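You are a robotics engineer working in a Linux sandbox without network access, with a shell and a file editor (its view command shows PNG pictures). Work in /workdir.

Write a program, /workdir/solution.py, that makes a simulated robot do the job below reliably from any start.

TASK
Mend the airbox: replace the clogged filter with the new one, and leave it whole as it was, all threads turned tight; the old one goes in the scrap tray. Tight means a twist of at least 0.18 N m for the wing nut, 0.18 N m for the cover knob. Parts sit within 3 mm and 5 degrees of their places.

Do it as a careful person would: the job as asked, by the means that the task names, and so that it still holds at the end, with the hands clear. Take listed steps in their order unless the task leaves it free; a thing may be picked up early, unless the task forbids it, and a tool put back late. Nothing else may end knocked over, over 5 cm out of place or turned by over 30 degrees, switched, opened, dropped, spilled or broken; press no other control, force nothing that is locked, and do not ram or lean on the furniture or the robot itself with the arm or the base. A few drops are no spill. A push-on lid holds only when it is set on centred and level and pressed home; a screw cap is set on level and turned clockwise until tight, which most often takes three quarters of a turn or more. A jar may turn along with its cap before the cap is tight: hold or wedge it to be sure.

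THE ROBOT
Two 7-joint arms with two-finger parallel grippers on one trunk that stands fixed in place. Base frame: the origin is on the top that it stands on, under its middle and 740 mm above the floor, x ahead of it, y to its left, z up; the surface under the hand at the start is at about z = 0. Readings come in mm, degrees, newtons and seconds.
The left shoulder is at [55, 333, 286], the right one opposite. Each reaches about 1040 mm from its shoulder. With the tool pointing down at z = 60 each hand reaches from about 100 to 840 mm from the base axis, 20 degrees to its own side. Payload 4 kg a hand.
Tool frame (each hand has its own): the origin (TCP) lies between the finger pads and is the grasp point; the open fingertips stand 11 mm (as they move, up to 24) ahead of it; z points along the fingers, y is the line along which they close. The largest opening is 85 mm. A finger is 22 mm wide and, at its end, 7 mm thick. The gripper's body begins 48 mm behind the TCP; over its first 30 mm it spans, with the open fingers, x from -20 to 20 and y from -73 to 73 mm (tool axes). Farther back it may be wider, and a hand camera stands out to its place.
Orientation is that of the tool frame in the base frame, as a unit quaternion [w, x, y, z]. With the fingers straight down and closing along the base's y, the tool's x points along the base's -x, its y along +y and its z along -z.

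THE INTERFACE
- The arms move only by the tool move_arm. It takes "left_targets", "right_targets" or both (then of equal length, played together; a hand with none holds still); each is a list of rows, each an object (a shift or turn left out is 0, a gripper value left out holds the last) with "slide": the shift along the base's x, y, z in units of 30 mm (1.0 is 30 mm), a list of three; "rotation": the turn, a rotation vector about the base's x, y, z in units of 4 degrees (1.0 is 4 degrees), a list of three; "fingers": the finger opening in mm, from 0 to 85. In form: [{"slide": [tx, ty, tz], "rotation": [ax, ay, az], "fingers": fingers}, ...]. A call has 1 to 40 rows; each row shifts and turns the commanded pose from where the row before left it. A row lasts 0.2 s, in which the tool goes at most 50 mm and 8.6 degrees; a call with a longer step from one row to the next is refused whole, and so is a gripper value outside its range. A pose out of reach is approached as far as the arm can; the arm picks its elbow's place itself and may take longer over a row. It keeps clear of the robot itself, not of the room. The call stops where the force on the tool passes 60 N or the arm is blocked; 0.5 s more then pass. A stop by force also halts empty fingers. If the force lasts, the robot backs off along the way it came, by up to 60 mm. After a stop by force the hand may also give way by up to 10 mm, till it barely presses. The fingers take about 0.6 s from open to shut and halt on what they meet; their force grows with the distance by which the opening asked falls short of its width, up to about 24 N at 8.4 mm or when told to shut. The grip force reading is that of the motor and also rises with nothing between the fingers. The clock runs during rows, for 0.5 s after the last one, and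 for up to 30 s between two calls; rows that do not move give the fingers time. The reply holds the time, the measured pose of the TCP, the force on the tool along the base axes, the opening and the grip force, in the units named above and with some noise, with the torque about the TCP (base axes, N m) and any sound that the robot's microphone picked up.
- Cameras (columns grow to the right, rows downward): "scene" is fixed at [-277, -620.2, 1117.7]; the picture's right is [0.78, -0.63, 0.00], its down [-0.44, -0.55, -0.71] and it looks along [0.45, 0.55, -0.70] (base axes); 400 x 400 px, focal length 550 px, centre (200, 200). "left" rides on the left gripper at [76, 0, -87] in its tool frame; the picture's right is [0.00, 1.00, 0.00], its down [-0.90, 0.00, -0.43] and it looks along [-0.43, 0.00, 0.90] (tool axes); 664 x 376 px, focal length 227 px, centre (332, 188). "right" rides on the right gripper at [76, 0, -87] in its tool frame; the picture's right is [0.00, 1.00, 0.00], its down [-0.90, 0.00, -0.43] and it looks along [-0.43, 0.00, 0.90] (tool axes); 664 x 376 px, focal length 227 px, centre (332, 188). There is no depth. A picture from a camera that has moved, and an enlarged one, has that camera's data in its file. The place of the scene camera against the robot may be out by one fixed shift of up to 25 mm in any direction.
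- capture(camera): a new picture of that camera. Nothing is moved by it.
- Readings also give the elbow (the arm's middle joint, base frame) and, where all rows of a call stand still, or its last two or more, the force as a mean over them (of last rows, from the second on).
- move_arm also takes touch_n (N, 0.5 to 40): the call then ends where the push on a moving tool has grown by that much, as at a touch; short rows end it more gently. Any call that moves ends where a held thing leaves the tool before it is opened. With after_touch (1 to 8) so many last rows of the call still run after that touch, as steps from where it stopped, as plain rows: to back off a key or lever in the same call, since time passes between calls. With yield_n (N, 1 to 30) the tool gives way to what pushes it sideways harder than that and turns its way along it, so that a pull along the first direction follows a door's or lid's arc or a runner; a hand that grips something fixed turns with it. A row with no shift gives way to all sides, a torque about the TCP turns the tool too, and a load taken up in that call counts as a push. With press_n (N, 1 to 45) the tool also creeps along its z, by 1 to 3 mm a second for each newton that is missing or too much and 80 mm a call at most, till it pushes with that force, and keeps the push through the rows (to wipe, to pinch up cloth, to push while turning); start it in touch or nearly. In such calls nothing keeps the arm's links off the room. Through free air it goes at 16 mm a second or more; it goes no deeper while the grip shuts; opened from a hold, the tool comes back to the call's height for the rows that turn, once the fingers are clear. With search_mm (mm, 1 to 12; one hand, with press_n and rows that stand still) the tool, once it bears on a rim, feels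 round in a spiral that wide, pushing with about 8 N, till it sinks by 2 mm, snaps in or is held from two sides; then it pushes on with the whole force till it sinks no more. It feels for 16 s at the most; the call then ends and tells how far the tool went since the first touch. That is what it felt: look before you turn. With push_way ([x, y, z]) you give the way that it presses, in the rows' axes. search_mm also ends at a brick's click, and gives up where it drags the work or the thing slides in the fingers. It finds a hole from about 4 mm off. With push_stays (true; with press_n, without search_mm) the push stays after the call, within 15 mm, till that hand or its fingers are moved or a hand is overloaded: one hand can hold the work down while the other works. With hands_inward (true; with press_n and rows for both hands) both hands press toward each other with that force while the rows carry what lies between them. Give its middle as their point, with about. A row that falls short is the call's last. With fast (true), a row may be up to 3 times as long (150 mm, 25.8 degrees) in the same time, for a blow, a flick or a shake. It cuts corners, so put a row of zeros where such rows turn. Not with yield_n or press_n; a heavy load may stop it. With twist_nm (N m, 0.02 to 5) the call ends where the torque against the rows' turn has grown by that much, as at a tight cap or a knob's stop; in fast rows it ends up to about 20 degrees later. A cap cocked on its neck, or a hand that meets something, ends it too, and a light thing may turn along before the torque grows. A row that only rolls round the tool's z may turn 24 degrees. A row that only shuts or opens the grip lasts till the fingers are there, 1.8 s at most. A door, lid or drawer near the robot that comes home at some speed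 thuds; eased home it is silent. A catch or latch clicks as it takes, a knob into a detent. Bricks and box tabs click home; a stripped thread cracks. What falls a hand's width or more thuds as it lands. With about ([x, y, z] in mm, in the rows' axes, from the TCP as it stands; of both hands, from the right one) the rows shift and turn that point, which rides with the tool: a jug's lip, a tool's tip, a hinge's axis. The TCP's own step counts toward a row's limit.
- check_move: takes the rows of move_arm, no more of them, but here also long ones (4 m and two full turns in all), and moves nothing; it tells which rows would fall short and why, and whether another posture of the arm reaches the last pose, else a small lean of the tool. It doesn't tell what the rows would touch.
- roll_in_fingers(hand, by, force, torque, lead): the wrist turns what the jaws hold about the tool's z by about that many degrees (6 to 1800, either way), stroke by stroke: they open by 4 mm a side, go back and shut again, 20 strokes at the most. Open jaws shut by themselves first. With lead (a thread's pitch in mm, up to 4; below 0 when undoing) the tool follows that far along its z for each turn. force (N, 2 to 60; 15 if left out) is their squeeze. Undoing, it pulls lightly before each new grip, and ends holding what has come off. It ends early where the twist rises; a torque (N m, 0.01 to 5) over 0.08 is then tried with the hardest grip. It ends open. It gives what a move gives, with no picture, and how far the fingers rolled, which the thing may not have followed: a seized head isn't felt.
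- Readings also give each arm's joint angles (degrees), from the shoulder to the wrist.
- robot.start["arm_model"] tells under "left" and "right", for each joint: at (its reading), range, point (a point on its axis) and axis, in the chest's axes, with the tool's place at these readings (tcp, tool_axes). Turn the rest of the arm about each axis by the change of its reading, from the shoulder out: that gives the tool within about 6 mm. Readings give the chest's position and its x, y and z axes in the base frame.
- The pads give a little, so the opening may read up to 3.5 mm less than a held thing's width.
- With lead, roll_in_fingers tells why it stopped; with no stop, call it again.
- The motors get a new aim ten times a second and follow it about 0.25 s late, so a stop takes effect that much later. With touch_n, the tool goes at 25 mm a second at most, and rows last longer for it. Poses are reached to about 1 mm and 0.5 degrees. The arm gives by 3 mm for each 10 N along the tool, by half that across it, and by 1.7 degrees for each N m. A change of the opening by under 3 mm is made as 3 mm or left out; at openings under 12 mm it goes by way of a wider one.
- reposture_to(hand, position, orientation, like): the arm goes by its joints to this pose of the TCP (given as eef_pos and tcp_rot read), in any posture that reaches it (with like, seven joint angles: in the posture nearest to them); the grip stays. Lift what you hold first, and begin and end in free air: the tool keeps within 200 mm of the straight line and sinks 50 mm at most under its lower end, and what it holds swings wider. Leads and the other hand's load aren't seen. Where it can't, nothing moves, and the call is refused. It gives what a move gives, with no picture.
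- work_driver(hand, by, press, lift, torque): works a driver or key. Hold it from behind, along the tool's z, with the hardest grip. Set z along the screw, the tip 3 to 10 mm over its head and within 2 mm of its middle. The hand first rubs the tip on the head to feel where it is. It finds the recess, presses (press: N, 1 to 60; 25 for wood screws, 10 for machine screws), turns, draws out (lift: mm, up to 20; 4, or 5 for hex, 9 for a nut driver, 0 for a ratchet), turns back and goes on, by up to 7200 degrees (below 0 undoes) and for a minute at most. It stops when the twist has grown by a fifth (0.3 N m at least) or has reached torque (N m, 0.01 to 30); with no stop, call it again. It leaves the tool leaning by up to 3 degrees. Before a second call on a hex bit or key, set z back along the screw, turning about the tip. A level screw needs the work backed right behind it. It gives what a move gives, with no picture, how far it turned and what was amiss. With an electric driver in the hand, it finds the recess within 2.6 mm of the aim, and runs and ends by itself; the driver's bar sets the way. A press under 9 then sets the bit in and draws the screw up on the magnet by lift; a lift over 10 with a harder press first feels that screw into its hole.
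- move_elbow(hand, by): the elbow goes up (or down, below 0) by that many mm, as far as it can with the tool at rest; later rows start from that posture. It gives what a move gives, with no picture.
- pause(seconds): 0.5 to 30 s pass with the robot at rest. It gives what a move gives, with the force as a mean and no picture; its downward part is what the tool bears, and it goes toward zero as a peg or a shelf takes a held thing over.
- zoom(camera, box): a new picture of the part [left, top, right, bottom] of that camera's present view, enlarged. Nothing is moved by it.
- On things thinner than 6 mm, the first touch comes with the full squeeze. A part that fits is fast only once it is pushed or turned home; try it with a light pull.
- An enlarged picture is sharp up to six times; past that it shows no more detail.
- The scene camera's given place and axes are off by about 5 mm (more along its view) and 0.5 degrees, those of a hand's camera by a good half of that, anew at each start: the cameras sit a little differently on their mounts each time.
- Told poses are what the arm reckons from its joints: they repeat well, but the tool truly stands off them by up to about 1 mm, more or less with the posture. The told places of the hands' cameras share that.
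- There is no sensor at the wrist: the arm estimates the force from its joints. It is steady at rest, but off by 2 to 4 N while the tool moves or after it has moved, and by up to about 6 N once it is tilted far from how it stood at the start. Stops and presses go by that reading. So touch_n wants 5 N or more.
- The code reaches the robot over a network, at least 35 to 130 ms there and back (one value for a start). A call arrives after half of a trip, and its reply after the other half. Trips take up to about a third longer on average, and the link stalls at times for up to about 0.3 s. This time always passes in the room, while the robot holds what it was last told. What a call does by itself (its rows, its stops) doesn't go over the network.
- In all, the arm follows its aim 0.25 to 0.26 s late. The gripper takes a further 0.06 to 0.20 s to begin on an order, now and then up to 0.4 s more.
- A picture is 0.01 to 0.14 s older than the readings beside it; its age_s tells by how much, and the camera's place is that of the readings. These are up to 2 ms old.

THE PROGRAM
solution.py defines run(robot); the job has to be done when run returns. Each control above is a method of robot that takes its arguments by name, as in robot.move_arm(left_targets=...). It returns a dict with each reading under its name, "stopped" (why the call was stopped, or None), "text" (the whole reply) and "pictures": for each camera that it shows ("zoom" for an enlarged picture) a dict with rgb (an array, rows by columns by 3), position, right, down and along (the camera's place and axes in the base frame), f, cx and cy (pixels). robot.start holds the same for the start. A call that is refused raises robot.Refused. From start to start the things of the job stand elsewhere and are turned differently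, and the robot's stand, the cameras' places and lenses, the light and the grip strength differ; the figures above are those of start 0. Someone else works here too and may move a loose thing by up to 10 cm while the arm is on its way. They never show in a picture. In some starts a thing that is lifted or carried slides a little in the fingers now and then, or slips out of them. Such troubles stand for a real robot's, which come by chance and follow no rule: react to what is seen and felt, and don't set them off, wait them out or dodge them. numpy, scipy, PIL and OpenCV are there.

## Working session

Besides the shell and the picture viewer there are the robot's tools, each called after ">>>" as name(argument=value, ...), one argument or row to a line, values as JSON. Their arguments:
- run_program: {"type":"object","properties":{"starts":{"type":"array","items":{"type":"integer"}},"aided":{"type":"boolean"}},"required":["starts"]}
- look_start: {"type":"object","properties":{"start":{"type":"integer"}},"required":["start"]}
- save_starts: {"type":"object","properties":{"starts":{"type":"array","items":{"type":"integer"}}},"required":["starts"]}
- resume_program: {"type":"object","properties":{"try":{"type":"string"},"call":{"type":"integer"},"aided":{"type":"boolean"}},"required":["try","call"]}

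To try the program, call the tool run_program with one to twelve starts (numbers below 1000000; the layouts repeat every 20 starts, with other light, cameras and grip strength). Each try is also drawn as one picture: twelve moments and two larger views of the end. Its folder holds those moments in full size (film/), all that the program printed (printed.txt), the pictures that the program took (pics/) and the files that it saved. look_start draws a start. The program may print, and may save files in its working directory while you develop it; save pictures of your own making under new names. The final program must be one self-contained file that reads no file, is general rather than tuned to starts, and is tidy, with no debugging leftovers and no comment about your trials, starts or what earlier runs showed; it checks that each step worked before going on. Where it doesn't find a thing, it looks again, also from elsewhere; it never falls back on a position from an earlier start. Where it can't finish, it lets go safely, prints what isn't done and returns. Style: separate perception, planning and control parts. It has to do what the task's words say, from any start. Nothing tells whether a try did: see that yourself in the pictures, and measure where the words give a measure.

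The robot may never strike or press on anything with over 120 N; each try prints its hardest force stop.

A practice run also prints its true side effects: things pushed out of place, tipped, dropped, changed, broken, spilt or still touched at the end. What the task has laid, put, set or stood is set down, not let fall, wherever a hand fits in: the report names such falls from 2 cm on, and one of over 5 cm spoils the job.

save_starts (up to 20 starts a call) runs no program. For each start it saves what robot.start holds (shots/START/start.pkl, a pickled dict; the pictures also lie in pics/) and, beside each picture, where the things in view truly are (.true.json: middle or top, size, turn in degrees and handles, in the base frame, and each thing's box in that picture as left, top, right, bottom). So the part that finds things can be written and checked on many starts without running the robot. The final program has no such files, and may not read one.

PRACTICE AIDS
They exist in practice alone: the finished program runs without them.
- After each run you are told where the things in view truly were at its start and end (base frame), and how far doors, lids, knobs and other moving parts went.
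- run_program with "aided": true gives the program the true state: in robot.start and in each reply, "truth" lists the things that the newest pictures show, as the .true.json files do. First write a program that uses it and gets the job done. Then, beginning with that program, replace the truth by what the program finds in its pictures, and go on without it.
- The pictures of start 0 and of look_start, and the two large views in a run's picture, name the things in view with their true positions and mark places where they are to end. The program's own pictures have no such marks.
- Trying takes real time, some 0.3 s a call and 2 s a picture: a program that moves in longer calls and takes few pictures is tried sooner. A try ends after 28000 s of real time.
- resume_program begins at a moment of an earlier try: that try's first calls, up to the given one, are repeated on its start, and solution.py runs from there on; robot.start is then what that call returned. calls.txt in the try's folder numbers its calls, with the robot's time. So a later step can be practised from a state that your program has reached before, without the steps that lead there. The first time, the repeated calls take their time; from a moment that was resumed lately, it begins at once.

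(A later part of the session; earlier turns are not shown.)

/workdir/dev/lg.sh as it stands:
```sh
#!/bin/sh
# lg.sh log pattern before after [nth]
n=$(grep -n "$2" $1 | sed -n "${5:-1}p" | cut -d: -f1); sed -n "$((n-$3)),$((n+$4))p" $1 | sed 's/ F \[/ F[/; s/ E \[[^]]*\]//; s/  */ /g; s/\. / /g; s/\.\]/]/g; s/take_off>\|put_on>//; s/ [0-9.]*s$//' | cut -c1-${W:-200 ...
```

>>> run_program(
  starts=[20,21,22,23,24,26],
  aided=true,
)

```text
start 20: the program ran to its end; ended at 647 s after 406 calls; force stops 0; side effects: none; picture: runs/018_start20/film.png
truly, at the start (base frame, mm): new filter middle [425.0, 236.0, 25.0], turned -55.0 degrees; airbox cover middle [250.0, 150.0, 80.0], turned -90.0 degrees; cover knob middle [250.0, 150.0, 136.0], turned -90.0 degrees; scrap tray top [370.0, -230.0, 4.0], turned -90.0 degrees; ball bearing middle [290.0, -90.0, 7.0], turned -85.0 degrees; scrap tray middle [370.0, -230.0, 15.0], turned -90.0 degrees; leaflet middle [612.0, 242.0, 133.0], turned -89.0 degrees
truly, at the end (base frame, mm): new filter middle [250.0, 151.0, 61.0], turned 0.0 degrees; filter retainer middle [385.0, 245.0, 6.0], turned 58.0 degrees; airbox cover middle [200.0, -8.0, 44.0], turned -90.0 degrees; wing nut middle [379.0, 111.0, 10.0], turned -79.0 degrees; cover knob middle [413.0, 24.0, 12.0], turned -111.0 degrees; clogged filter middle [373.0, -230.0, 29.0], turned -169.0 degrees; scrap tray top [370.0, -230.0, 4.0], turned -90.0 degrees; scrap tray middle [370.0, -230.0, 15.0], turned -90.0 degrees
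take off the cover knob: it slipped out of the fingers
take off the retainer: it slipped out of the fingers
put on the retainer: the right arm did not get where it was sent
put on the retainer: the right arm did not get where it was sent
put on the retainer: the right arm did not get where it was sent
put on the retainer: the right arm did not get where it was sent
put on the retainer: the right arm did not get where it was sent
put on the retainer: the right arm did not get where it was sent
Not done: put on the retainer; put on the wing nut; put on the cover; put on the cover knob

start 21: the program ran to its end; ended at 1033 s after 692 calls; force stops 0; side effects: none; picture: runs/018_start21/film.png
truly, at the start (base frame, mm): new filter middle [165.0, 319.0, 25.0], turned -180.0 degrees; airbox cover middle [150.0, 50.0, 80.0], turned -90.0 degrees; cover knob middle [150.0, 50.0, 136.0], turned -90.0 degrees; scrap tray top [270.0, -330.0, 4.0], turned -90.0 degrees; leaflet middle [476.0, 17.0, 133.0], turned -107.0 degrees; ball bearing middle [190.0, -190.0, 7.0], turned -85.0 degrees; scrap tray middle [270.0, -330.0, 15.0], turned -90.0 degrees
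truly, at the end (base frame, mm): new filter middle [150.0, 50.0, 61.0], turned -131.0 degrees; airbox cover middle [150.0, 50.0, 80.0], turned -89.0 degrees; cover knob middle [150.0, 50.0, 136.0], turned -118.0 degrees; clogged filter middle [269.0, -332.0, 29.0], turned 120.0 degrees; scrap tray top [270.0, -330.0, 4.0], turned -90.0 degrees; oil bottle middle [570.0, -430.0, 102.0], turned -80.0 degrees; scrap tray middle [270.0, -330.0, 15.0], turned -90.0 degrees
take off the cover knob: chaos
take off the cover: chaos
put on the new filter: the right arm did not get where it was sent
put on the new filter: it slipped out of the fingers
put on the retainer: it slipped out of the fingers
The wing nut holds 0.84 N m.
The cover knob holds 0.71 N m.
The airbox is mended.

start 22: the program ran to its end; ended at 743 s after 485 calls; force stops 0; side effects: none; picture: runs/018_start22/film.png
truly, at the start (base frame, mm): new filter middle [306.0, -39.0, 25.0], turned -51.0 degrees; airbox cover middle [200.0, -50.0, 80.0], turned -90.0 degrees; cover knob middle [200.0, -50.0, 136.0], turned -90.0 degrees; scrap tray top [320.0, -430.0, 4.0], turned -90.0 degrees; leaflet middle [545.0, 148.0, 133.0], turned -80.0 degrees; oil bottle middle [620.0, -530.0, 102.0], turned -80.0 degrees; scrap tray middle [320.0, -430.0, 15.0], turned -90.0 degrees
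truly, at the end (base frame, mm): new filter middle [201.0, -50.0, 61.0], turned 73.0 degrees; filter retainer middle [200.0, -50.0, 92.0], turned -90.0 degrees; airbox cover middle [356.0, 73.0, 44.0], turned -100.0 degrees; wing nut middle [275.0, -28.0, 6.0], turned -153.0 degrees; cover knob middle [340.0, -130.0, 12.0], turned -149.0 degrees; clogged filter middle [320.0, -427.0, 29.0], turned 30.0 degrees; scrap tray top [320.0, -430.0, 4.0], turned -90.0 degrees; scrap tray middle [320.0, -430.0, 15.0], turned -90.0 degrees; ball bearing middle [240.0, -290.0, 7.0], turned -85.0 degrees
take off the cover: chaos
put the clogged filter in the scrap tray: the tray is not where it was
put on the wing nut: it slipped out of the fingers
put on the wing nut: it slipped out of the fingers
put on the wing nut: the fingers did not close on it squarely
put on the wing nut: the fingers met something on their way down
put on the wing nut: the fingers did not close on it squarely
put on the wing nut: the fingers met something on their way down
Not done: put on the wing nut; put on the cover; put on the cover knob

start 23: the program ran to its end; ended at 791 s after 359 calls; force stops 0; side effects: none; picture: runs/018_start23/film.png
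truly, at the start (base frame, mm): new filter middle [320.0, 273.0, 25.0], turned 65.0 degrees; airbox cover middle [200.0, 100.0, 80.0], turned -90.0 degrees; cover knob middle [200.0, 100.0, 136.0], turned -90.0 degrees; scrap tray top [320.0, -280.0, 4.0], turned -90.0 degrees; leaflet middle [557.0, 80.0, 133.0], turned -94.0 degrees; ball bearing middle [240.0, -140.0, 7.0], turned -85.0 degrees; scrap tray middle [320.0, -280.0, 15.0], turned -90.0 degrees
truly, at the end (base frame, mm): new filter middle [320.0, 273.0, 25.0], turned 65.0 degrees; airbox cover middle [200.0, 99.0, 80.0], turned -90.0 degrees; cover knob middle [435.0, -21.0, 12.0], turned 93.0 degrees; scrap tray top [320.0, -280.0, 4.0], turned -90.0 degrees; scrap tray middle [320.0, -280.0, 15.0], turned -90.0 degrees
take off the cover knob: it slipped out of the fingers
take off the cover knob: the hand met something on its way down
take off the cover knob: it is nowhere to be seen
take off the cover knob: the hand met something on its way down
take off the cover knob: the hand met something on its way down
take off the cover knob: the hand met something on its way down
Not done: take off the cover knob; take off the cover; take off the wing nut; take off the retainer; put the clogged filter in the scrap tray; put on the new filter; put on the retainer; put on the wing nut; put on the cover; put on the cover knob

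start 24: the program ran to its end; ended at 1438 s after 832 calls; force stops 0; side effects: none; picture: runs/018_start24/film.png
truly, at the start (base frame, mm): new filter middle [331.0, 351.0, 25.0], turned -113.0 degrees; airbox cover middle [200.0, 150.0, 80.0], turned -90.0 degrees; cover knob middle [200.0, 150.0, 136.0], turned -90.0 degrees; scrap tray top [320.0, -230.0, 4.0], turned -90.0 degrees; ball bearing middle [240.0, -90.0, 7.0], turned -85.0 degrees; scrap tray middle [320.0, -230.0, 15.0], turned -90.0 degrees; leaflet middle [577.0, 367.0, 133.0], turned -86.0 degrees; spray can middle [640.0, 650.0, 98.0], turned -100.0 degrees
truly, at the end (base frame, mm): new filter middle [201.0, 150.0, 61.0], turned -83.0 degrees; airbox cover middle [200.0, 151.0, 80.0], turned 131.0 degrees; cover knob middle [200.0, 150.0, 136.0], turned -117.0 degrees; clogged filter middle [322.0, -230.0, 29.0], turned 135.0 degrees; scrap tray top [322.0, -231.0, 4.0], turned -90.0 degrees; scrap tray middle [322.0, -231.0, 15.0], turned -90.0 degrees
take off the wing nut: it slipped out of the fingers
put on the wing nut: it slipped out of the fingers
put on the wing nut: it slipped out of the fingers
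put on the wing nut: the hand met something on its way down
The wing nut holds 0.66 N m.
put on the cover: it slipped out of the fingers
The cover knob holds 0.32 N m.
The airbox is mended.

start 26: the program ran to its end; ended at 1015 s after 666 calls; force stops 0; side effects: none; picture: runs/018_start26/film.png
truly, at the start (base frame, mm): new filter middle [362.0, 444.0, 25.0], turned 11.0 degrees; airbox cover middle [283.0, 212.0, 80.0], turned -135.0 degrees; cover knob middle [283.0, 212.0, 136.0], turned -135.0 degrees; scrap tray top [99.0, -141.0, 4.0], turned -135.0 degrees; leaflet middle [592.0, 156.0, 133.0], turned -147.0 degrees; ball bearing middle [141.0, 14.0, 7.0], turned -130.0 degrees
truly, at the end (base frame, mm): new filter middle [283.0, 212.0, 61.0], turned 49.0 degrees; filter retainer middle [283.0, 212.0, 92.0], turned -135.0 degrees; airbox cover middle [283.0, 212.0, 80.0], turned -135.0 degrees; wing nut middle [283.0, 212.0, 107.0], turned -38.0 degrees; cover knob middle [283.0, 212.0, 136.0], turned -90.0 degrees; clogged filter middle [98.0, -146.0, 29.0], turned 135.0 degrees; scrap tray top [99.0, -141.0, 4.0], turned -135.0 degrees; oil bottle middle [240.0, -424.0, 102.0], turned -125.0 degrees
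put on the wing nut: it slipped out of the fingers
The wing nut holds 0.52 N m.
put on the cover knob: it slipped out of the fingers
The cover knob holds 0.56 N m.
The airbox is mended.
```

```bash
cd /workdir/runs; ../dev/lg.sh 018_start20/log.txt "did not get" 9 0; echo; ../dev/lg.sh 018_start21/log.txt "did not get" 6 0; echo; ../dev/lg.sh 018_start22/log.txt "not where it was" 4 0; echo;  ../dev/lg.sh 018_start23/log.txt "slipped" 2 45 | grep -v "let_go\|fly"
```

```text
#353 t576 r take_loose>locate>inspect>travel>rise 1 [385.8 250.9 80 ] yaw -73 w 67.5 F[-5.2 -1.2 -2.2] Mz -0.76 J [ 49 66 21 92 70 -80 -29] 
#354 t579 r take_loose>locate>inspect>travel>move 9 [382.9 266.9 137.2] yaw -73 w 72.3 F[-0.8 0.8 -0.9] Mz 0.07 J [ 77 67 59 39 128 -91 -117] 
 v082 NOTICE take_loose>locate>inspect>look_for_strays 0 
#356 t580 r take_loose>locate>inspect>travel>move 2 [382.4 267.3 78.6] yaw -73 w 72.3 F[-0.7 1.4 -1.1] Mz 0.15 J [ 78 70 58 44 126 -84 -114] 
 v083 fit_resting take_loose>locate>inspect>see_resting retainer met 0.3 [382.52 256.02 8.49] tilt 146.4 spin -83 col 1.00 T [385.0, 245.0, 6.0] [0.0, 11.0] 58.0 0
#358 t583 r take_loose>grasp>travel>rise 3 [382.6 267.2 177.3] yaw -73 w 72.3 F[ 0 0.4 -1.4] Mz 0.09 J [ 75 65 60 33 128 -96 -119] 
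#359 t586 r take_loose>grasp>travel>move 28 [381.8 261.8 177.7] yaw -115 w 72.3 F[-0.9 -0.1 -2.4] Mz 0.15 J [ 63 73 60 2 121 -112 -175] 
#360 t587 r take_loose>grasp>travel>move 22 [382.7 261.1 177.2] yaw -115 w 72.3 F[-0.4 0.2 -2 ] Mz 0.26 J [ 63 73 60 3 121 -112 -175] 
#361 t587 r take_loose>grasp>travel>move 22 [383.7 260.4 177.3] yaw -115 w 72.3 F[-0.7 0.4 -1.9] Mz 0.13 J [ 63 73 60 3 121 -112 -174] 
PRINT put on the retainer: the right arm did not get where it was sent

#336 t476 r take_loose>park>lower_onto>feel_down>rise 1 [206 328.9 49.8] yaw 165 w 57.9 F[ 2.4 -0.1 1.5] Mz -0.12 J [ 65 68 -5 44 -21 73 -75] 
#337 t478 r take_loose>park>lower_onto>release>fingers 3 [205.9 328.6 49.4] yaw 165 w 82.5 F[ 2.1 0.3 -0.2] Mz -0.11 J [ 65 68 -5 44 -21 73 -75] 
#338 t479 r take_loose>park>lower_onto>rise 3 [205.8 328.4 91.3] yaw 165 w 82.5 F[ 0.2 0.4 -2.1] Mz -0.09 J [ 65 65 -5 42 -21 77 -77] 
#339 t481 r take_loose>locate>inspect>travel>move 21 [203.5 326.6 105.5] yaw -161 w 82.5 F[ 1.8 0 -0.8] Mz -0.22 J [ 71 80 0 2 -16 108 -55] 
#340 t482 r take_loose>locate>inspect>travel>move 15 [203.2 325.4 107.2] yaw -158 w 82.5 F[ 1.8 -0.3 -1.7] Mz 0.02 J [ 71 80 1 1 -15 109 -53] 
#341 t483 r take_loose>locate>inspect>travel>move 15 [201.8 324.3 108.2] yaw -154 w 82.5 F[ 2.4 0.7 -1.7] Mz 0.03 J [ 72 80 2 2 -15 109 -49] 
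PRINT put on the new filter: the right arm did not get where it was sent

#287 t448 r scrap>travel>rise 1 [195.5 -47.4 194.5] yaw -30 w 58.0 F[ 2.5 1.1 -0.9] Mz -0.21 J [ 52 22 -45 116 38 70 33] 
#288 t453 r scrap>travel>move 21 [ 325.5 -436.9 194.6] yaw 165 w 58.0 F[ 0.1 2.4 -1.6] Mz 0.21 J [-14 24 7 105 0 76 6] 
#289 t454 r scrap>travel>move 4 [ 326.1 -435.6 124.1] yaw 165 w 58.0 F[ 0 -1.1 0 ] Mz 0.03 J [-15 31 7 110 -0 64 6] 
 v056 recognise scrap scrap tray met [0.41, 0.24, 0.24] NONE T [320.0, -430.0, 15.0] [0.0, 30.0] -90.0 0
PRINT put the clogged filter in the scrap tray: the tray is not where it was

#115 t178 r park>travel>move 5 [199.4 -7.2 176.8] yaw -17 w 46.5 F[ 1.8 -0.2 1.6] Mz 0.04 J [ 17 34 -72 114 38 60 56] heard: thud
#116 t180 r park>travel>move 3 [199.4 -7.3 176.3] yaw -17 w 0.0 F[ 1.6 -0.4 1.3] Mz 0.04 J [ 17 34 -72 114 38 60 56] 
PRINT take off the cover knob: it slipped out of the fingers
#121 t186 r locate>travel>move 5 [200.3 -7.2 259.8] yaw -43 w 85.1 F[-0.1 -0.5 3.1] Mz -0.09 J [ -0 26 -80 107 19 64 52] 
 v026 fit_resting locate>scan cover knob met 0.2 [ 230.35 -139.43 19.46] tilt 89.0 spin 37 col 0.68 T [435.0, -21.0, 12.0] [0.0, 23.0] 93.0 180
 v027 fit_resting locate>scan cover knob met 0.21 [ 68.49 -288.7 15.53] tilt 47.6 spin -83 col 1.00 T [435.0, -21.0, 12.0] [0.0, 23.0] 93.0 180
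 v028 fit_resting locate>scan cover knob met 0.2 [ 8.37 -286.72 18.44] tilt 89.8 spin -5 col 1.00 T [435.0, -21.0, 12.0] [0.0, 23.0] 93.0 180
 v029 fit_resting locate>scan cover knob met 0.28 [187.66 138.39 139.17] tilt 94.3 spin -164 col 0.99 T [435.0, -21.0, 12.0] [0.0, 23.0] 93.0 180
 v030 fit_resting locate>scan cover knob met 0.26 [165.34 31.25 19.5 ] tilt 90.8 spin 108 col 1.00 T [435.0, -21.0, 12.0] [0.0, 23.0] 93.0 180
 v031 fit_resting locate>scan cover knob met 0.25 [165.35 31.26 19.43] tilt 90.8 spin 108 col 1.00 T [435.0, -21.0, 12.0] [0.0, 23.0] 93.0 180
 v032 fit_resting locate>scan cover knob met 0.27 [232.85 30.13 19.86] tilt 90.9 spin 110 col 1.00 T [435.0, -21.0, 12.0] [0.0, 23.0] 93.0 180
 v033 fit_resting locate>scan cover knob met 0.17 [190.07 73.94 13.53] tilt 179.4 spin -21 col 0.09 T [435.0, -21.0, 12.0] [0.0, 23.0] 93.0 180
 v034 fit_resting locate>scan cover knob met 0.04 [217.57 75.69 13.43] tilt 0.0 spin 20 col 0.03 T [435.0, -21.0, 12.0] [0.0, 23.0] 93.0 180
 v035 fit_resting locate>scan cover knob met 0.43 [158.35 97.94 19.87] tilt 91.3 spin 18 col 0.25 T [435.0, -21.0, 12.0] [0.0, 23.0] 93.0 180
 v036 fit_resting locate>scan cover knob met 0.0 NONE T [435.0, -21.0, 12.0] [0.0, 23.0] 93.0 180
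 v037 fit_resting locate>scan cover knob met 0.28 [199.54 204.23 18.19] tilt 94.8 spin -164 col 1.00 T [435.0, -21.0, 12.0] [0.0, 23.0] 93.0 180
 v038 fit_resting locate>scan cover knob met 0.17 [203.31 191.83 10.93] tilt 52.6 spin -73 col 1.00 T [435.0, -21.0, 12.0] [0.0, 23.0] 93.0 180
 v039 fit_resting locate>scan cover knob met 0.2 [ 311.6 -203.76 15.72] tilt 50.2 spin -69 col 1.00 T [435.0, -21.0, 12.0] [0.0, 23.0] 93.0 180
#137 t235 r locate>inspect>travel>move 23 [170.7 98.9 150 ] yaw -180 w 56.4 F[ 1.4 -1.5 0.6] Mz -0.22 J [ 40 43 -31 90 -7 65 -62] 
#138 t237 r locate>inspect>travel>feel_down>rise 5 [170.3 98.5 132.6] yaw -180 w 56.4 F[ 0.3 -0.9 0.9] Mz -0.18 J [ 40 44 -31 91 -7 63 -62] 
 v040 NOTICE locate>inspect>look_for_strays 0 
#140 t237 r locate>inspect>travel>rise 1 [171 98.5 157 ] yaw -180 w 56.4 F[-0.9 -2.1 1.6] Mz -0.22 J [ 39 42 -33 90 -6 66 -63] 
#141 t238 r locate>inspect>travel>move 1 [191.3 99 157.3] yaw -180 w 56.4 F[-0.2 -1 1.1] Mz -0.11 J [ 38 44 -32 87 -6 68 -62] 
#142 t241 r locate>inspect>travel>feel_down>rise 23 [191.3 99 121.8] yaw -180 w 56.4 F[ 0.5 -1.3 1.9] Mz -0.17 J [ 38 46 -31 89 -5 64 -60] stopped in row 12 (right hand): the force on the tool changed
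#143 t242 r locate>inspect>travel>feel_down>rise 1 [191.4 99.4 121.5] yaw -180 w 56.8 F[ 0.2 -1.7 4.8] Mz -0.17 J [ 38 46 -31 89 -5 64 -60] 
#144 t243 r locate>inspect>travel>feel_down>rise 1 [191.4 99.4 121.5] yaw -180 w 56.8 F[ 0.4 -1.5 1.6] Mz -0.18 J [ 38 46 -31 89 -5 64 -60] 
PRINT take off the cover knob: the hand met something on its way down
#149 t253 r locate>travel>move 24 [145.9 98.5 260.8] yaw -31 w 85.1 F[ 0.2 -0.6 -0.6] Mz -0.08 J [ 28 37 -74 93 29 71 45] 
 v042 fit_resting locate>scan cover knob met 0.18 [ 42.54 -291.25 15.75] tilt 46.6 spin -43 col 1.00 T [435.0, -21.0, 12.0] [0.0, 23.0] 93.0 180
 v043 fit_resting locate>scan cover knob met 0.23 [ 26.74 -299.07 18.68] tilt 90.1 spin -172 col 1.00 T [435.0, -21.0, 12.0] [0.0, 23.0] 93.0 180
 v044 fit_resting locate>scan cover knob met 0.02 [181.16 106 136.33] tilt 50.1 spin -125 col 0.02 T [435.0, -21.0, 12.0] [0.0, 23.0] 93.0 180
 v045 fit_resting locate>scan cover knob met 0.34 [171.71 99.6 20.09] tilt 89.0 spin -164 col 0.17 T [435.0, -21.0, 12.0] [0.0, 23.0] 93.0 180
 v046 fit_resting locate>scan cover knob met 0.19 [179.71 48.79 19.68] tilt 89.6 spin 69 col 0.94 T [435.0, -21.0, 12.0] [0.0, 23.0] 93.0 180
 v047 fit_resting locate>scan cover knob met 0.18 [154.95 112.58 20.62] tilt 87.6 spin 19 col 0.86 T [435.0, -21.0, 12.0] [0.0, 23.0] 93.0 180
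 v048 fit_resting locate>scan cover knob met 0.32 [184.97 59.5 19.69] tilt 89.8 spin 70 col 0.15 T [435.0, -21.0, 12.0] [0.0, 23.0] 93.0 180
 v049 fit_resting locate>scan cover knob met 0.21 [192.09 132.34 20.11] tilt 87.7 spin -56 col 0.06 T [435.0, -21.0, 12.0] [0.0, 23.0] 93.0 180
 v050 fit_resting locate>scan cover knob met 0.0 NONE T [435.0, -21.0, 12.0] [0.0, 23.0] 93.0 180
 v051 fit_resting locate>scan cover knob met 0.15 [194.67 223.57 17.68] tilt 93.5 spin -163 col 0.78 T [435.0, -21.0, 12.0] [0.0, 23.0] 93.0 180
 v052 fit_resting locate>scan cover knob met 0.21 [209.5 206.77 16.18] tilt 48.5 spin -101 col 1.00 T [435.0, -21.0, 12.0] [0.0, 23.0] 93.0 180
 v053 fit_resting locate>scan cover knob met 0.21 [178.87 259.59 20.76] tilt 88.5 spin -1 col 0.85 T [435.0, -21.0, 12.0] [0.0, 23.0] 93.0 180
```

```bash
cd /workdir; wc -l src/*; cat dev/build.sh; ls runs | tail -20
```

```text
  120 src/a_head.py
  108 src/b_shape.py
  102 src/c_parts.py
   96 src/d_view.py
   84 src/e_fit.py
  217 src/f_find.py
  189 src/g_plan.py
  168 src/h_hand.py
  587 src/i_job.py
   64 src/z_dev.py
   20 src/zz_chaos.txt
 1755 total
#!/bin/sh
# build.sh [dev]  -> solution.py
cd /workdir/src; cat [a-y]_*.py > /workdir/dev/clean.py
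if [ "$1" = dev ]; then cat /workdir/dev/clean.py z_dev.py $2 > ../solution.py; else cp /workdir/dev/clean.py ../solution.py; fi
cd /tmp && python3 -c "exec(compile(open('/workdir/solution.py').read(),'s','exec'))" && wc -l /workdir/dev/clean.py
016_start12
016_start13
016_start14
016_start15
016_start16
016_start17
016_start18
016_start19
016_start8
016_start9
017_start13
017_start17
017_start18
017_start9
018_start20
018_start21
018_start22
018_start23
018_start24
018_start26
```

```bash
cd /workdir; cat src/a_head.py src/b_shape.py src/c_parts.py
```

```text
"""Mend the airbox: swap the clogged filter for the new one and screw it all together again.

The file has five parts: geometry, the parts' models, perception, planning, control, and
last the job itself.  Lengths are in mm, angles in degrees, places in the base frame.
"""
import itertools
from dataclasses import dataclass

import cv2
import numpy as np
from scipy import ndimage
from scipy.spatial.transform import Rotation


# ======================================================================================
# Geometry
# ======================================================================================

UP = np.array([0.0, 0.0, 1.0])


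def turn(vector):
    """Rotation matrix of a rotation vector."""
    return Rotation.from_rotvec(np.asarray(vector, float), degrees=True).as_matrix()


def turn_vector(matrix):
    return Rotation.from_matrix(matrix).as_rotvec(degrees=True)


def yaw_of(matrix):
    """The part of a rotation that is about the vertical."""
    _, _, z, w = Rotation.from_matrix(matrix).as_quat()
    return wrap(2 * np.degrees(np.arctan2(z, w)))


def wrap(angle, period=360.0):
    return (angle + period / 2) % period - period / 2


def bearing(vector):
    return np.degrees(np.arctan2(vector[1], vector[0]))


def heading(angle):
    return np.array([np.cos(np.radians(angle)), np.sin(np.radians(angle)), 0.0])


def unit(vectors):
    return vectors / (np.linalg.norm(vectors, axis=-1, keepdims=True) + 1e-12)


def apart(a, b):
    """Distance of two places, seen from above."""
    return float(np.hypot(a[0] - b[0], a[1] - b[1]))


def level(place, z):
    return np.array([place[0], place[1], z], float)


class Pose:
    """A rigid frame; calling it carries points from the frame to its parent."""

    def __init__(self, p=(0, 0, 0), R=None):
        self.p = np.array(p, float)
        self.R = np.eye(3) if R is None else R

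    def __call__(self, points):
        return np.asarray(points, float) @ self.R.T + self.p

    def __matmul__(self, other):
        return Pose(self(other.p), self.R @ other.R)

    def inverse(self):
        return Pose(-self.p @ self.R, self.R.T)

    def moved(self, shift, rotation=(0, 0, 0)):
        return Pose(self.p + shift, turn(rotation) @ self.R)

    @property
    def axis(self):
        return self.R[:, 2]

    @property
    def tilt(self):
        return np.degrees(np.arccos(np.clip(self.R[2, 2], -1, 1)))

    @property
    def spin(self):
        return yaw_of(self.R)


def upright(place, spin=0.0):
    return Pose(place, turn(UP * spin))


def cheapest(options):
    """Of tuples that begin with a number, the one with the least."""
    return min(options, key=lambda option: option[0])


def likeliest(options):
    return max(options, key=lambda option: option[0])


def disc(radius):
    return cv2.getStructuringElement(cv2.MORPH_ELLIPSE, (2 * int(radius) + 1,) * 2)


DOWN = np.diag([-1.0, 1.0, -1.0])


def tool_pose(place, yaw, lean=0.0):
    """The fingers point down, turned by yaw and leaning about the line they close along."""
    return Pose(place, turn(UP * yaw) @ turn([0, lean, 0]) @ DOWN)


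def tool_yaw(tool):
    return yaw_of(tool.R @ DOWN)


# ======================================================================================
# Models of the parts
# ======================================================================================

class Outline2D:
    """A polygon that tells quickly which points lie well inside it."""

    CELL = 0.1

    def __init__(self, corners):
        self.corners = np.array(corners, float)
        self.origin = self.corners.min(0) - 1
        cells = np.round((self.corners - self.origin) / self.CELL).astype(np.int32)
        mask = cv2.fillPoly(np.zeros(cells.max(0)[::-1] + 10, np.uint8), [cells], 1)
        self.mask = cv2.erode(mask, np.ones((7, 7), np.uint8)) > 0

    def holds(self, a, b):
        rows, columns = self.mask.shape
        i = np.clip(((b - self.origin[1]) / self.CELL + 0.5).astype(int), 0, rows - 1)
        j = np.clip(((a - self.origin[0]) / self.CELL + 0.5).astype(int), 0, columns - 1)
        return self.mask[i, j]

    def sides(self):
        return zip(self.corners, np.roll(self.corners, -1, 0))


def sample_line(start, end, spacing):
    """Rows of point and direction along a straight edge."""
    start, end = np.asarray(start, float), np.asarray(end, float)
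    count = max(1, round(np.linalg.norm(end - start) / spacing))
    points = start + np.outer((np.arange(count) + 0.5) / count, end - start)
    return np.hstack([points, np.tile(unit(end - start), (count, 1))])


class Prism:
    """A polygon drawn out between two levels; `order` puts its three axes on x, y, z."""

    def __init__(self, corners, low, high, order=(0, 1, 2)):
        self.outline, self.low, self.high, self.order = Outline2D(corners), low, high, list(order)

    def holds(self, points):
        a, b, c = (points[..., k] for k in np.argsort(self.order))
        return self.outline.holds(a, b) & (c > self.low + 0.3) & (c < self.high - 0.3)

    def edges(self, spacing):
        lines = []
        for a, b in self.outline.sides():
            lines += [([*a, c], [*b, c]) for c in (self.low, self.high)]
            lines.append(([*a, self.low], [*a, self.high]))
        return np.vstack([sample_line(np.take(a, self.order), np.take(b, self.order), spacing)
                          for a, b in lines])


class Shape:
    """A turned body, given by its anticlockwise (radius, height) section, plus prisms."""

    def __init__(self, section, prisms=(), period=None):
        self.section, self.prisms, self.period = Outline2D(section), prisms, period
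        outlines = [self.section] + [prism.outline for prism in prisms]
        self.spacing = 0.5 + max(outline.corners[:, 0].max() for outline in outlines) / 20
        edges = [prism.edges(self.spacing) for prism in prisms]
        for radius, z in self.section.corners[self.section.corners[:, 0] > 0]:
            angle = np.linspace(0, 2 * np.pi, max(24, int(6.3 * radius / self.spacing)), False)
            c, s, o = np.cos(angle), np.sin(angle), 0 * angle
            edges.append(np.column_stack([radius * c, radius * s, z + o, -s, c, o]))
        self.edges = np.vstack(edges)
        self.points = self.edges[:, :3]
        self.radius = np.hypot(*self.points[:, :2].T).max()
        self.height = self.points[:, 2].max()
        self.middle = UP * (self.height + self.points[:, 2].min()) / 2
        self.bound = np.linalg.norm(self.points - self.middle, axis=1).max()
        lattice = np.mgrid[-1:1:25j, -1:1:25j, 0:1:25j].reshape(3, -1).T * self.points.max(0)
        self.bulk = lattice[self.holds(lattice)]

    def holds(self, points):
        inside = self.section.holds(np.hypot(points[..., 0], points[..., 1]), points[..., 2])
        for prism in self.prisms:
            inside |= prism.holds(points)
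        return inside

    def lowest(self, pose):
        return pose(self.points)[:, 2].min()

    def resting(self, R, place):
        """The pose, turned by R, that rests on the level of this place with its middle over it."""
        return Pose(place - level(R @ self.middle, self.lowest(Pose(R=R))), R)

    def hides(self, points, eye):
        """Which points this body hides from the eye (all in its own frame)."""
        rays = unit(eye - points)
        nearest = np.einsum("ij,ij->i", self.middle - points, rays)
        steps = np.maximum(nearest[:, None] + np.arange(-self.bound, self.bound, 0.7), 0)
        return self.holds(points[:, None] + steps[..., None] * rays[:, None]).any(1)

    def contour(self, eye):
        """Rows of point and direction on the edges and side lines that the eye sees."""
        rows = [self.edges]
        for (r0, z0), (r1, z1) in self.section.sides():
            if z1 - z0 < 2 or r0 <= 0:
                continue
            cosine = (r0 + (r1 - r0) * (eye[2] - z0) / (z1 - z0)) / (np.hypot(*eye[:2]) + 1e-9)
            for side in (-1, 1) if abs(cosine) < 1 else ():
                out = heading(bearing(eye) + side * np.degrees(np.arccos(cosine)))
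                rows.append(sample_line(r0 * out + z0 * UP, r1 * out + z1 * UP, self.spacing))
        rows = np.vstack(rows)
        return rows[~self.hides(rows[:, :3], eye)]


def star(points, outer, inner):
    return [(outer, inner)[k % 2] * heading(180 * k / points)[:2] for k in range(2 * points)]


def fingertip(opening):
    """How far the fingertips stand ahead of the TCP at this opening."""
    return float(np.interp(opening, [20, 36, 50, 58, 70, 85], [24.5, 23.3, 21.2, 19.6, 16.4, 11]))


WING = [(6, 2), (10, 2), (18.3, 10.3), (18.6, 17), (15, 19), (10, 18), (6, 10)]
KNOB_SHAPE = Shape([(3, 0), (8.8, 0), (8.8, 12), (0, 12), (0, 10), (3, 10)],
                   [Prism(star(10, 18.55, 15.85), 11, 22.9)], period=36)
COVER_SHAPE = Shape([(39, 0), (41, 0), (41, 56), (27, 66), (27, 86), (25, 88), (3.7, 88),
                     (3.7, 86), (25, 85), (25, 65), (39, 55)])
NUT_SHAPE = Shape([(4.3, 0), (8, 0), (7.05, 9), (4.3, 9)],
                  [Prism([(side * x, z) for x, z in WING], -1.6, 1.6, (0, 2, 1)) for side in (1, -1)],
                  period=180)
RETAINER_SHAPE = Shape([(5.2, 0), (26.05, 0), (26.05, 2), (12, 2), (12, 11), (5.2, 11)])
FILTER_SHAPE = Shape([(13.25, 0), (29, 0), (29, 3.5), (28, 3.5), (28, 46.5), (29, 46.5), (29, 49.7),
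                      (13.25, 50)])
STUD_SHAPE = Shape([(0, -98), (3, -98), (3, -42), (4.1, -42), (4.1, -28.6), (2.6, -28.6), (2.6, -14.5),
                    (3, -14.5), (3, -0.6), (2.45, 0), (0, 0)])
TRAY_SHAPE = Shape([(0, 0), (1, 0), (0, 1)],
                   [Prism([(75, -53), (75, 53), (68, 60), (-68, 60), (-75, 53), (-75, -53), (-68, -60),
                           (68, -60)], 28, 30)], period=180)
STUD_TOP = 134.0
TRAY_FLOOR = 4.0
# The airbox from its stud towards the carburettor: from, to, half width and height of plate, pipe and carburettor.
AIRBOX = ((-70, 180, 55, 5), (0, 115, 17, 58), (110, 178, 44, 72))
DISH_RADIUS, DISH_TOP = 48.0, 41.0


@dataclass(eq=False)
class Colour:
    """A colour, measured against the table's grey."""
    redness: tuple          # range of log(red / green)
    yellowness: tuple       # range of log(green / blue)
    light: float = 0.0      # least brightness
    share: float = 0.15     # of a part's pixels that show it


RED = Colour((0.35, 9), (-0.2, 0.16))
ORANGE = Colour((0.25, 9), (0.17, 9))
BRASS = Colour((-0.1, 0.24), (0.17, 9))
BROWN = Colour((0.07, 0.26), (0.04, 0.22))
GREY = Colour((-0.15, 0.15), (-0.15, 0.15))
TABLE = Colour((-0.3, 0.3), (-0.3, 0.3), light=0.42)
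PALE = Colour((-0.15, 0.15), (-0.15, 0.15), light=1.1, share=0.45)


@dataclass(eq=False)
class Part:
    name: str
    shape: Shape
    colour: Colour
    seat: float = 0.0       # height of its foot in the airbox
    pinch: float = 0.0      # height over its foot at which the pads take it
    bite: float = 0.0       # how far the fingertips reach past that
    width: float = 0.0      # what the jaws then read
    opening: float = 0.0    # opening to come down on it with
    pitch: float = 0.0      # of its thread, if it has one
    thread: float = 0.0     # height of its foot where the thread begins to take
    deck: float = 0.0       # height of its flat top in the airbox
    rests: tuple = ()       # tilt and roll of the other ways in which it can lie
    waist: tuple = ()       # when it lies: where along its axis the pads take it, its width there, the most lean
    pose: Pose = None       # where it was last seen
    lost: bool = False      # whether it has left that place

    @property
    def middle(self):
        return self.pose(self.shape.middle)

    @property
    def foot(self):
        return self.shape.lowest(self.pose)

    @property
    def lies(self):
        return self.pose.tilt > 35

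    @property
    def gape(self):
        """The opening to come down on it with, as it is now."""
        return min(85, max(self.opening, self.waist[1] + 20)) if self.lies else self.opening


def make_parts():
    """Knob, cover, wing nut, retainer, old filter, new filter, tray."""
    as_filter = dict(seat=36, pinch=40, bite=9, width=57.8, opening=82, deck=86, rests=((90, 0),), waist=(36, 57, 60))
    return (Part("cover knob", KNOB_SHAPE, GREY, seat=124, pinch=16, bite=9.5, width=35.3, opening=54, pitch=1.0,
                 thread=129.6, rests=((51, 18), (90, 18), (180, 0)), waist=(17, 36, 60)),
            Part("cover", COVER_SHAPE, RED, seat=36, pinch=79, bite=8, width=53.8, opening=76, deck=124,
                 rests=((90, 0), (115, 0)), waist=(79, 54, 60)),
            Part("wing nut", NUT_SHAPE, BRASS, seat=97, pinch=5, bite=3, width=14.6, opening=46, pitch=1.25,
                 thread=104.8, rests=((96, 73), (96, 107), (120, 90)), waist=(14, 36, 10)),
            Part("retainer", RETAINER_SHAPE, GREY, seat=86, pinch=7, bite=2.5, width=24, opening=42, deck=88,
                 rests=((180, 0), (147, 0)), waist=(1, 52, 60)),
            Part("clogged filter", FILTER_SHAPE, BROWN, **as_filter),
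            Part("new filter", FILTER_SHAPE, ORANGE, **as_filter),
            Part("scrap tray", TRAY_SHAPE, PALE))
```

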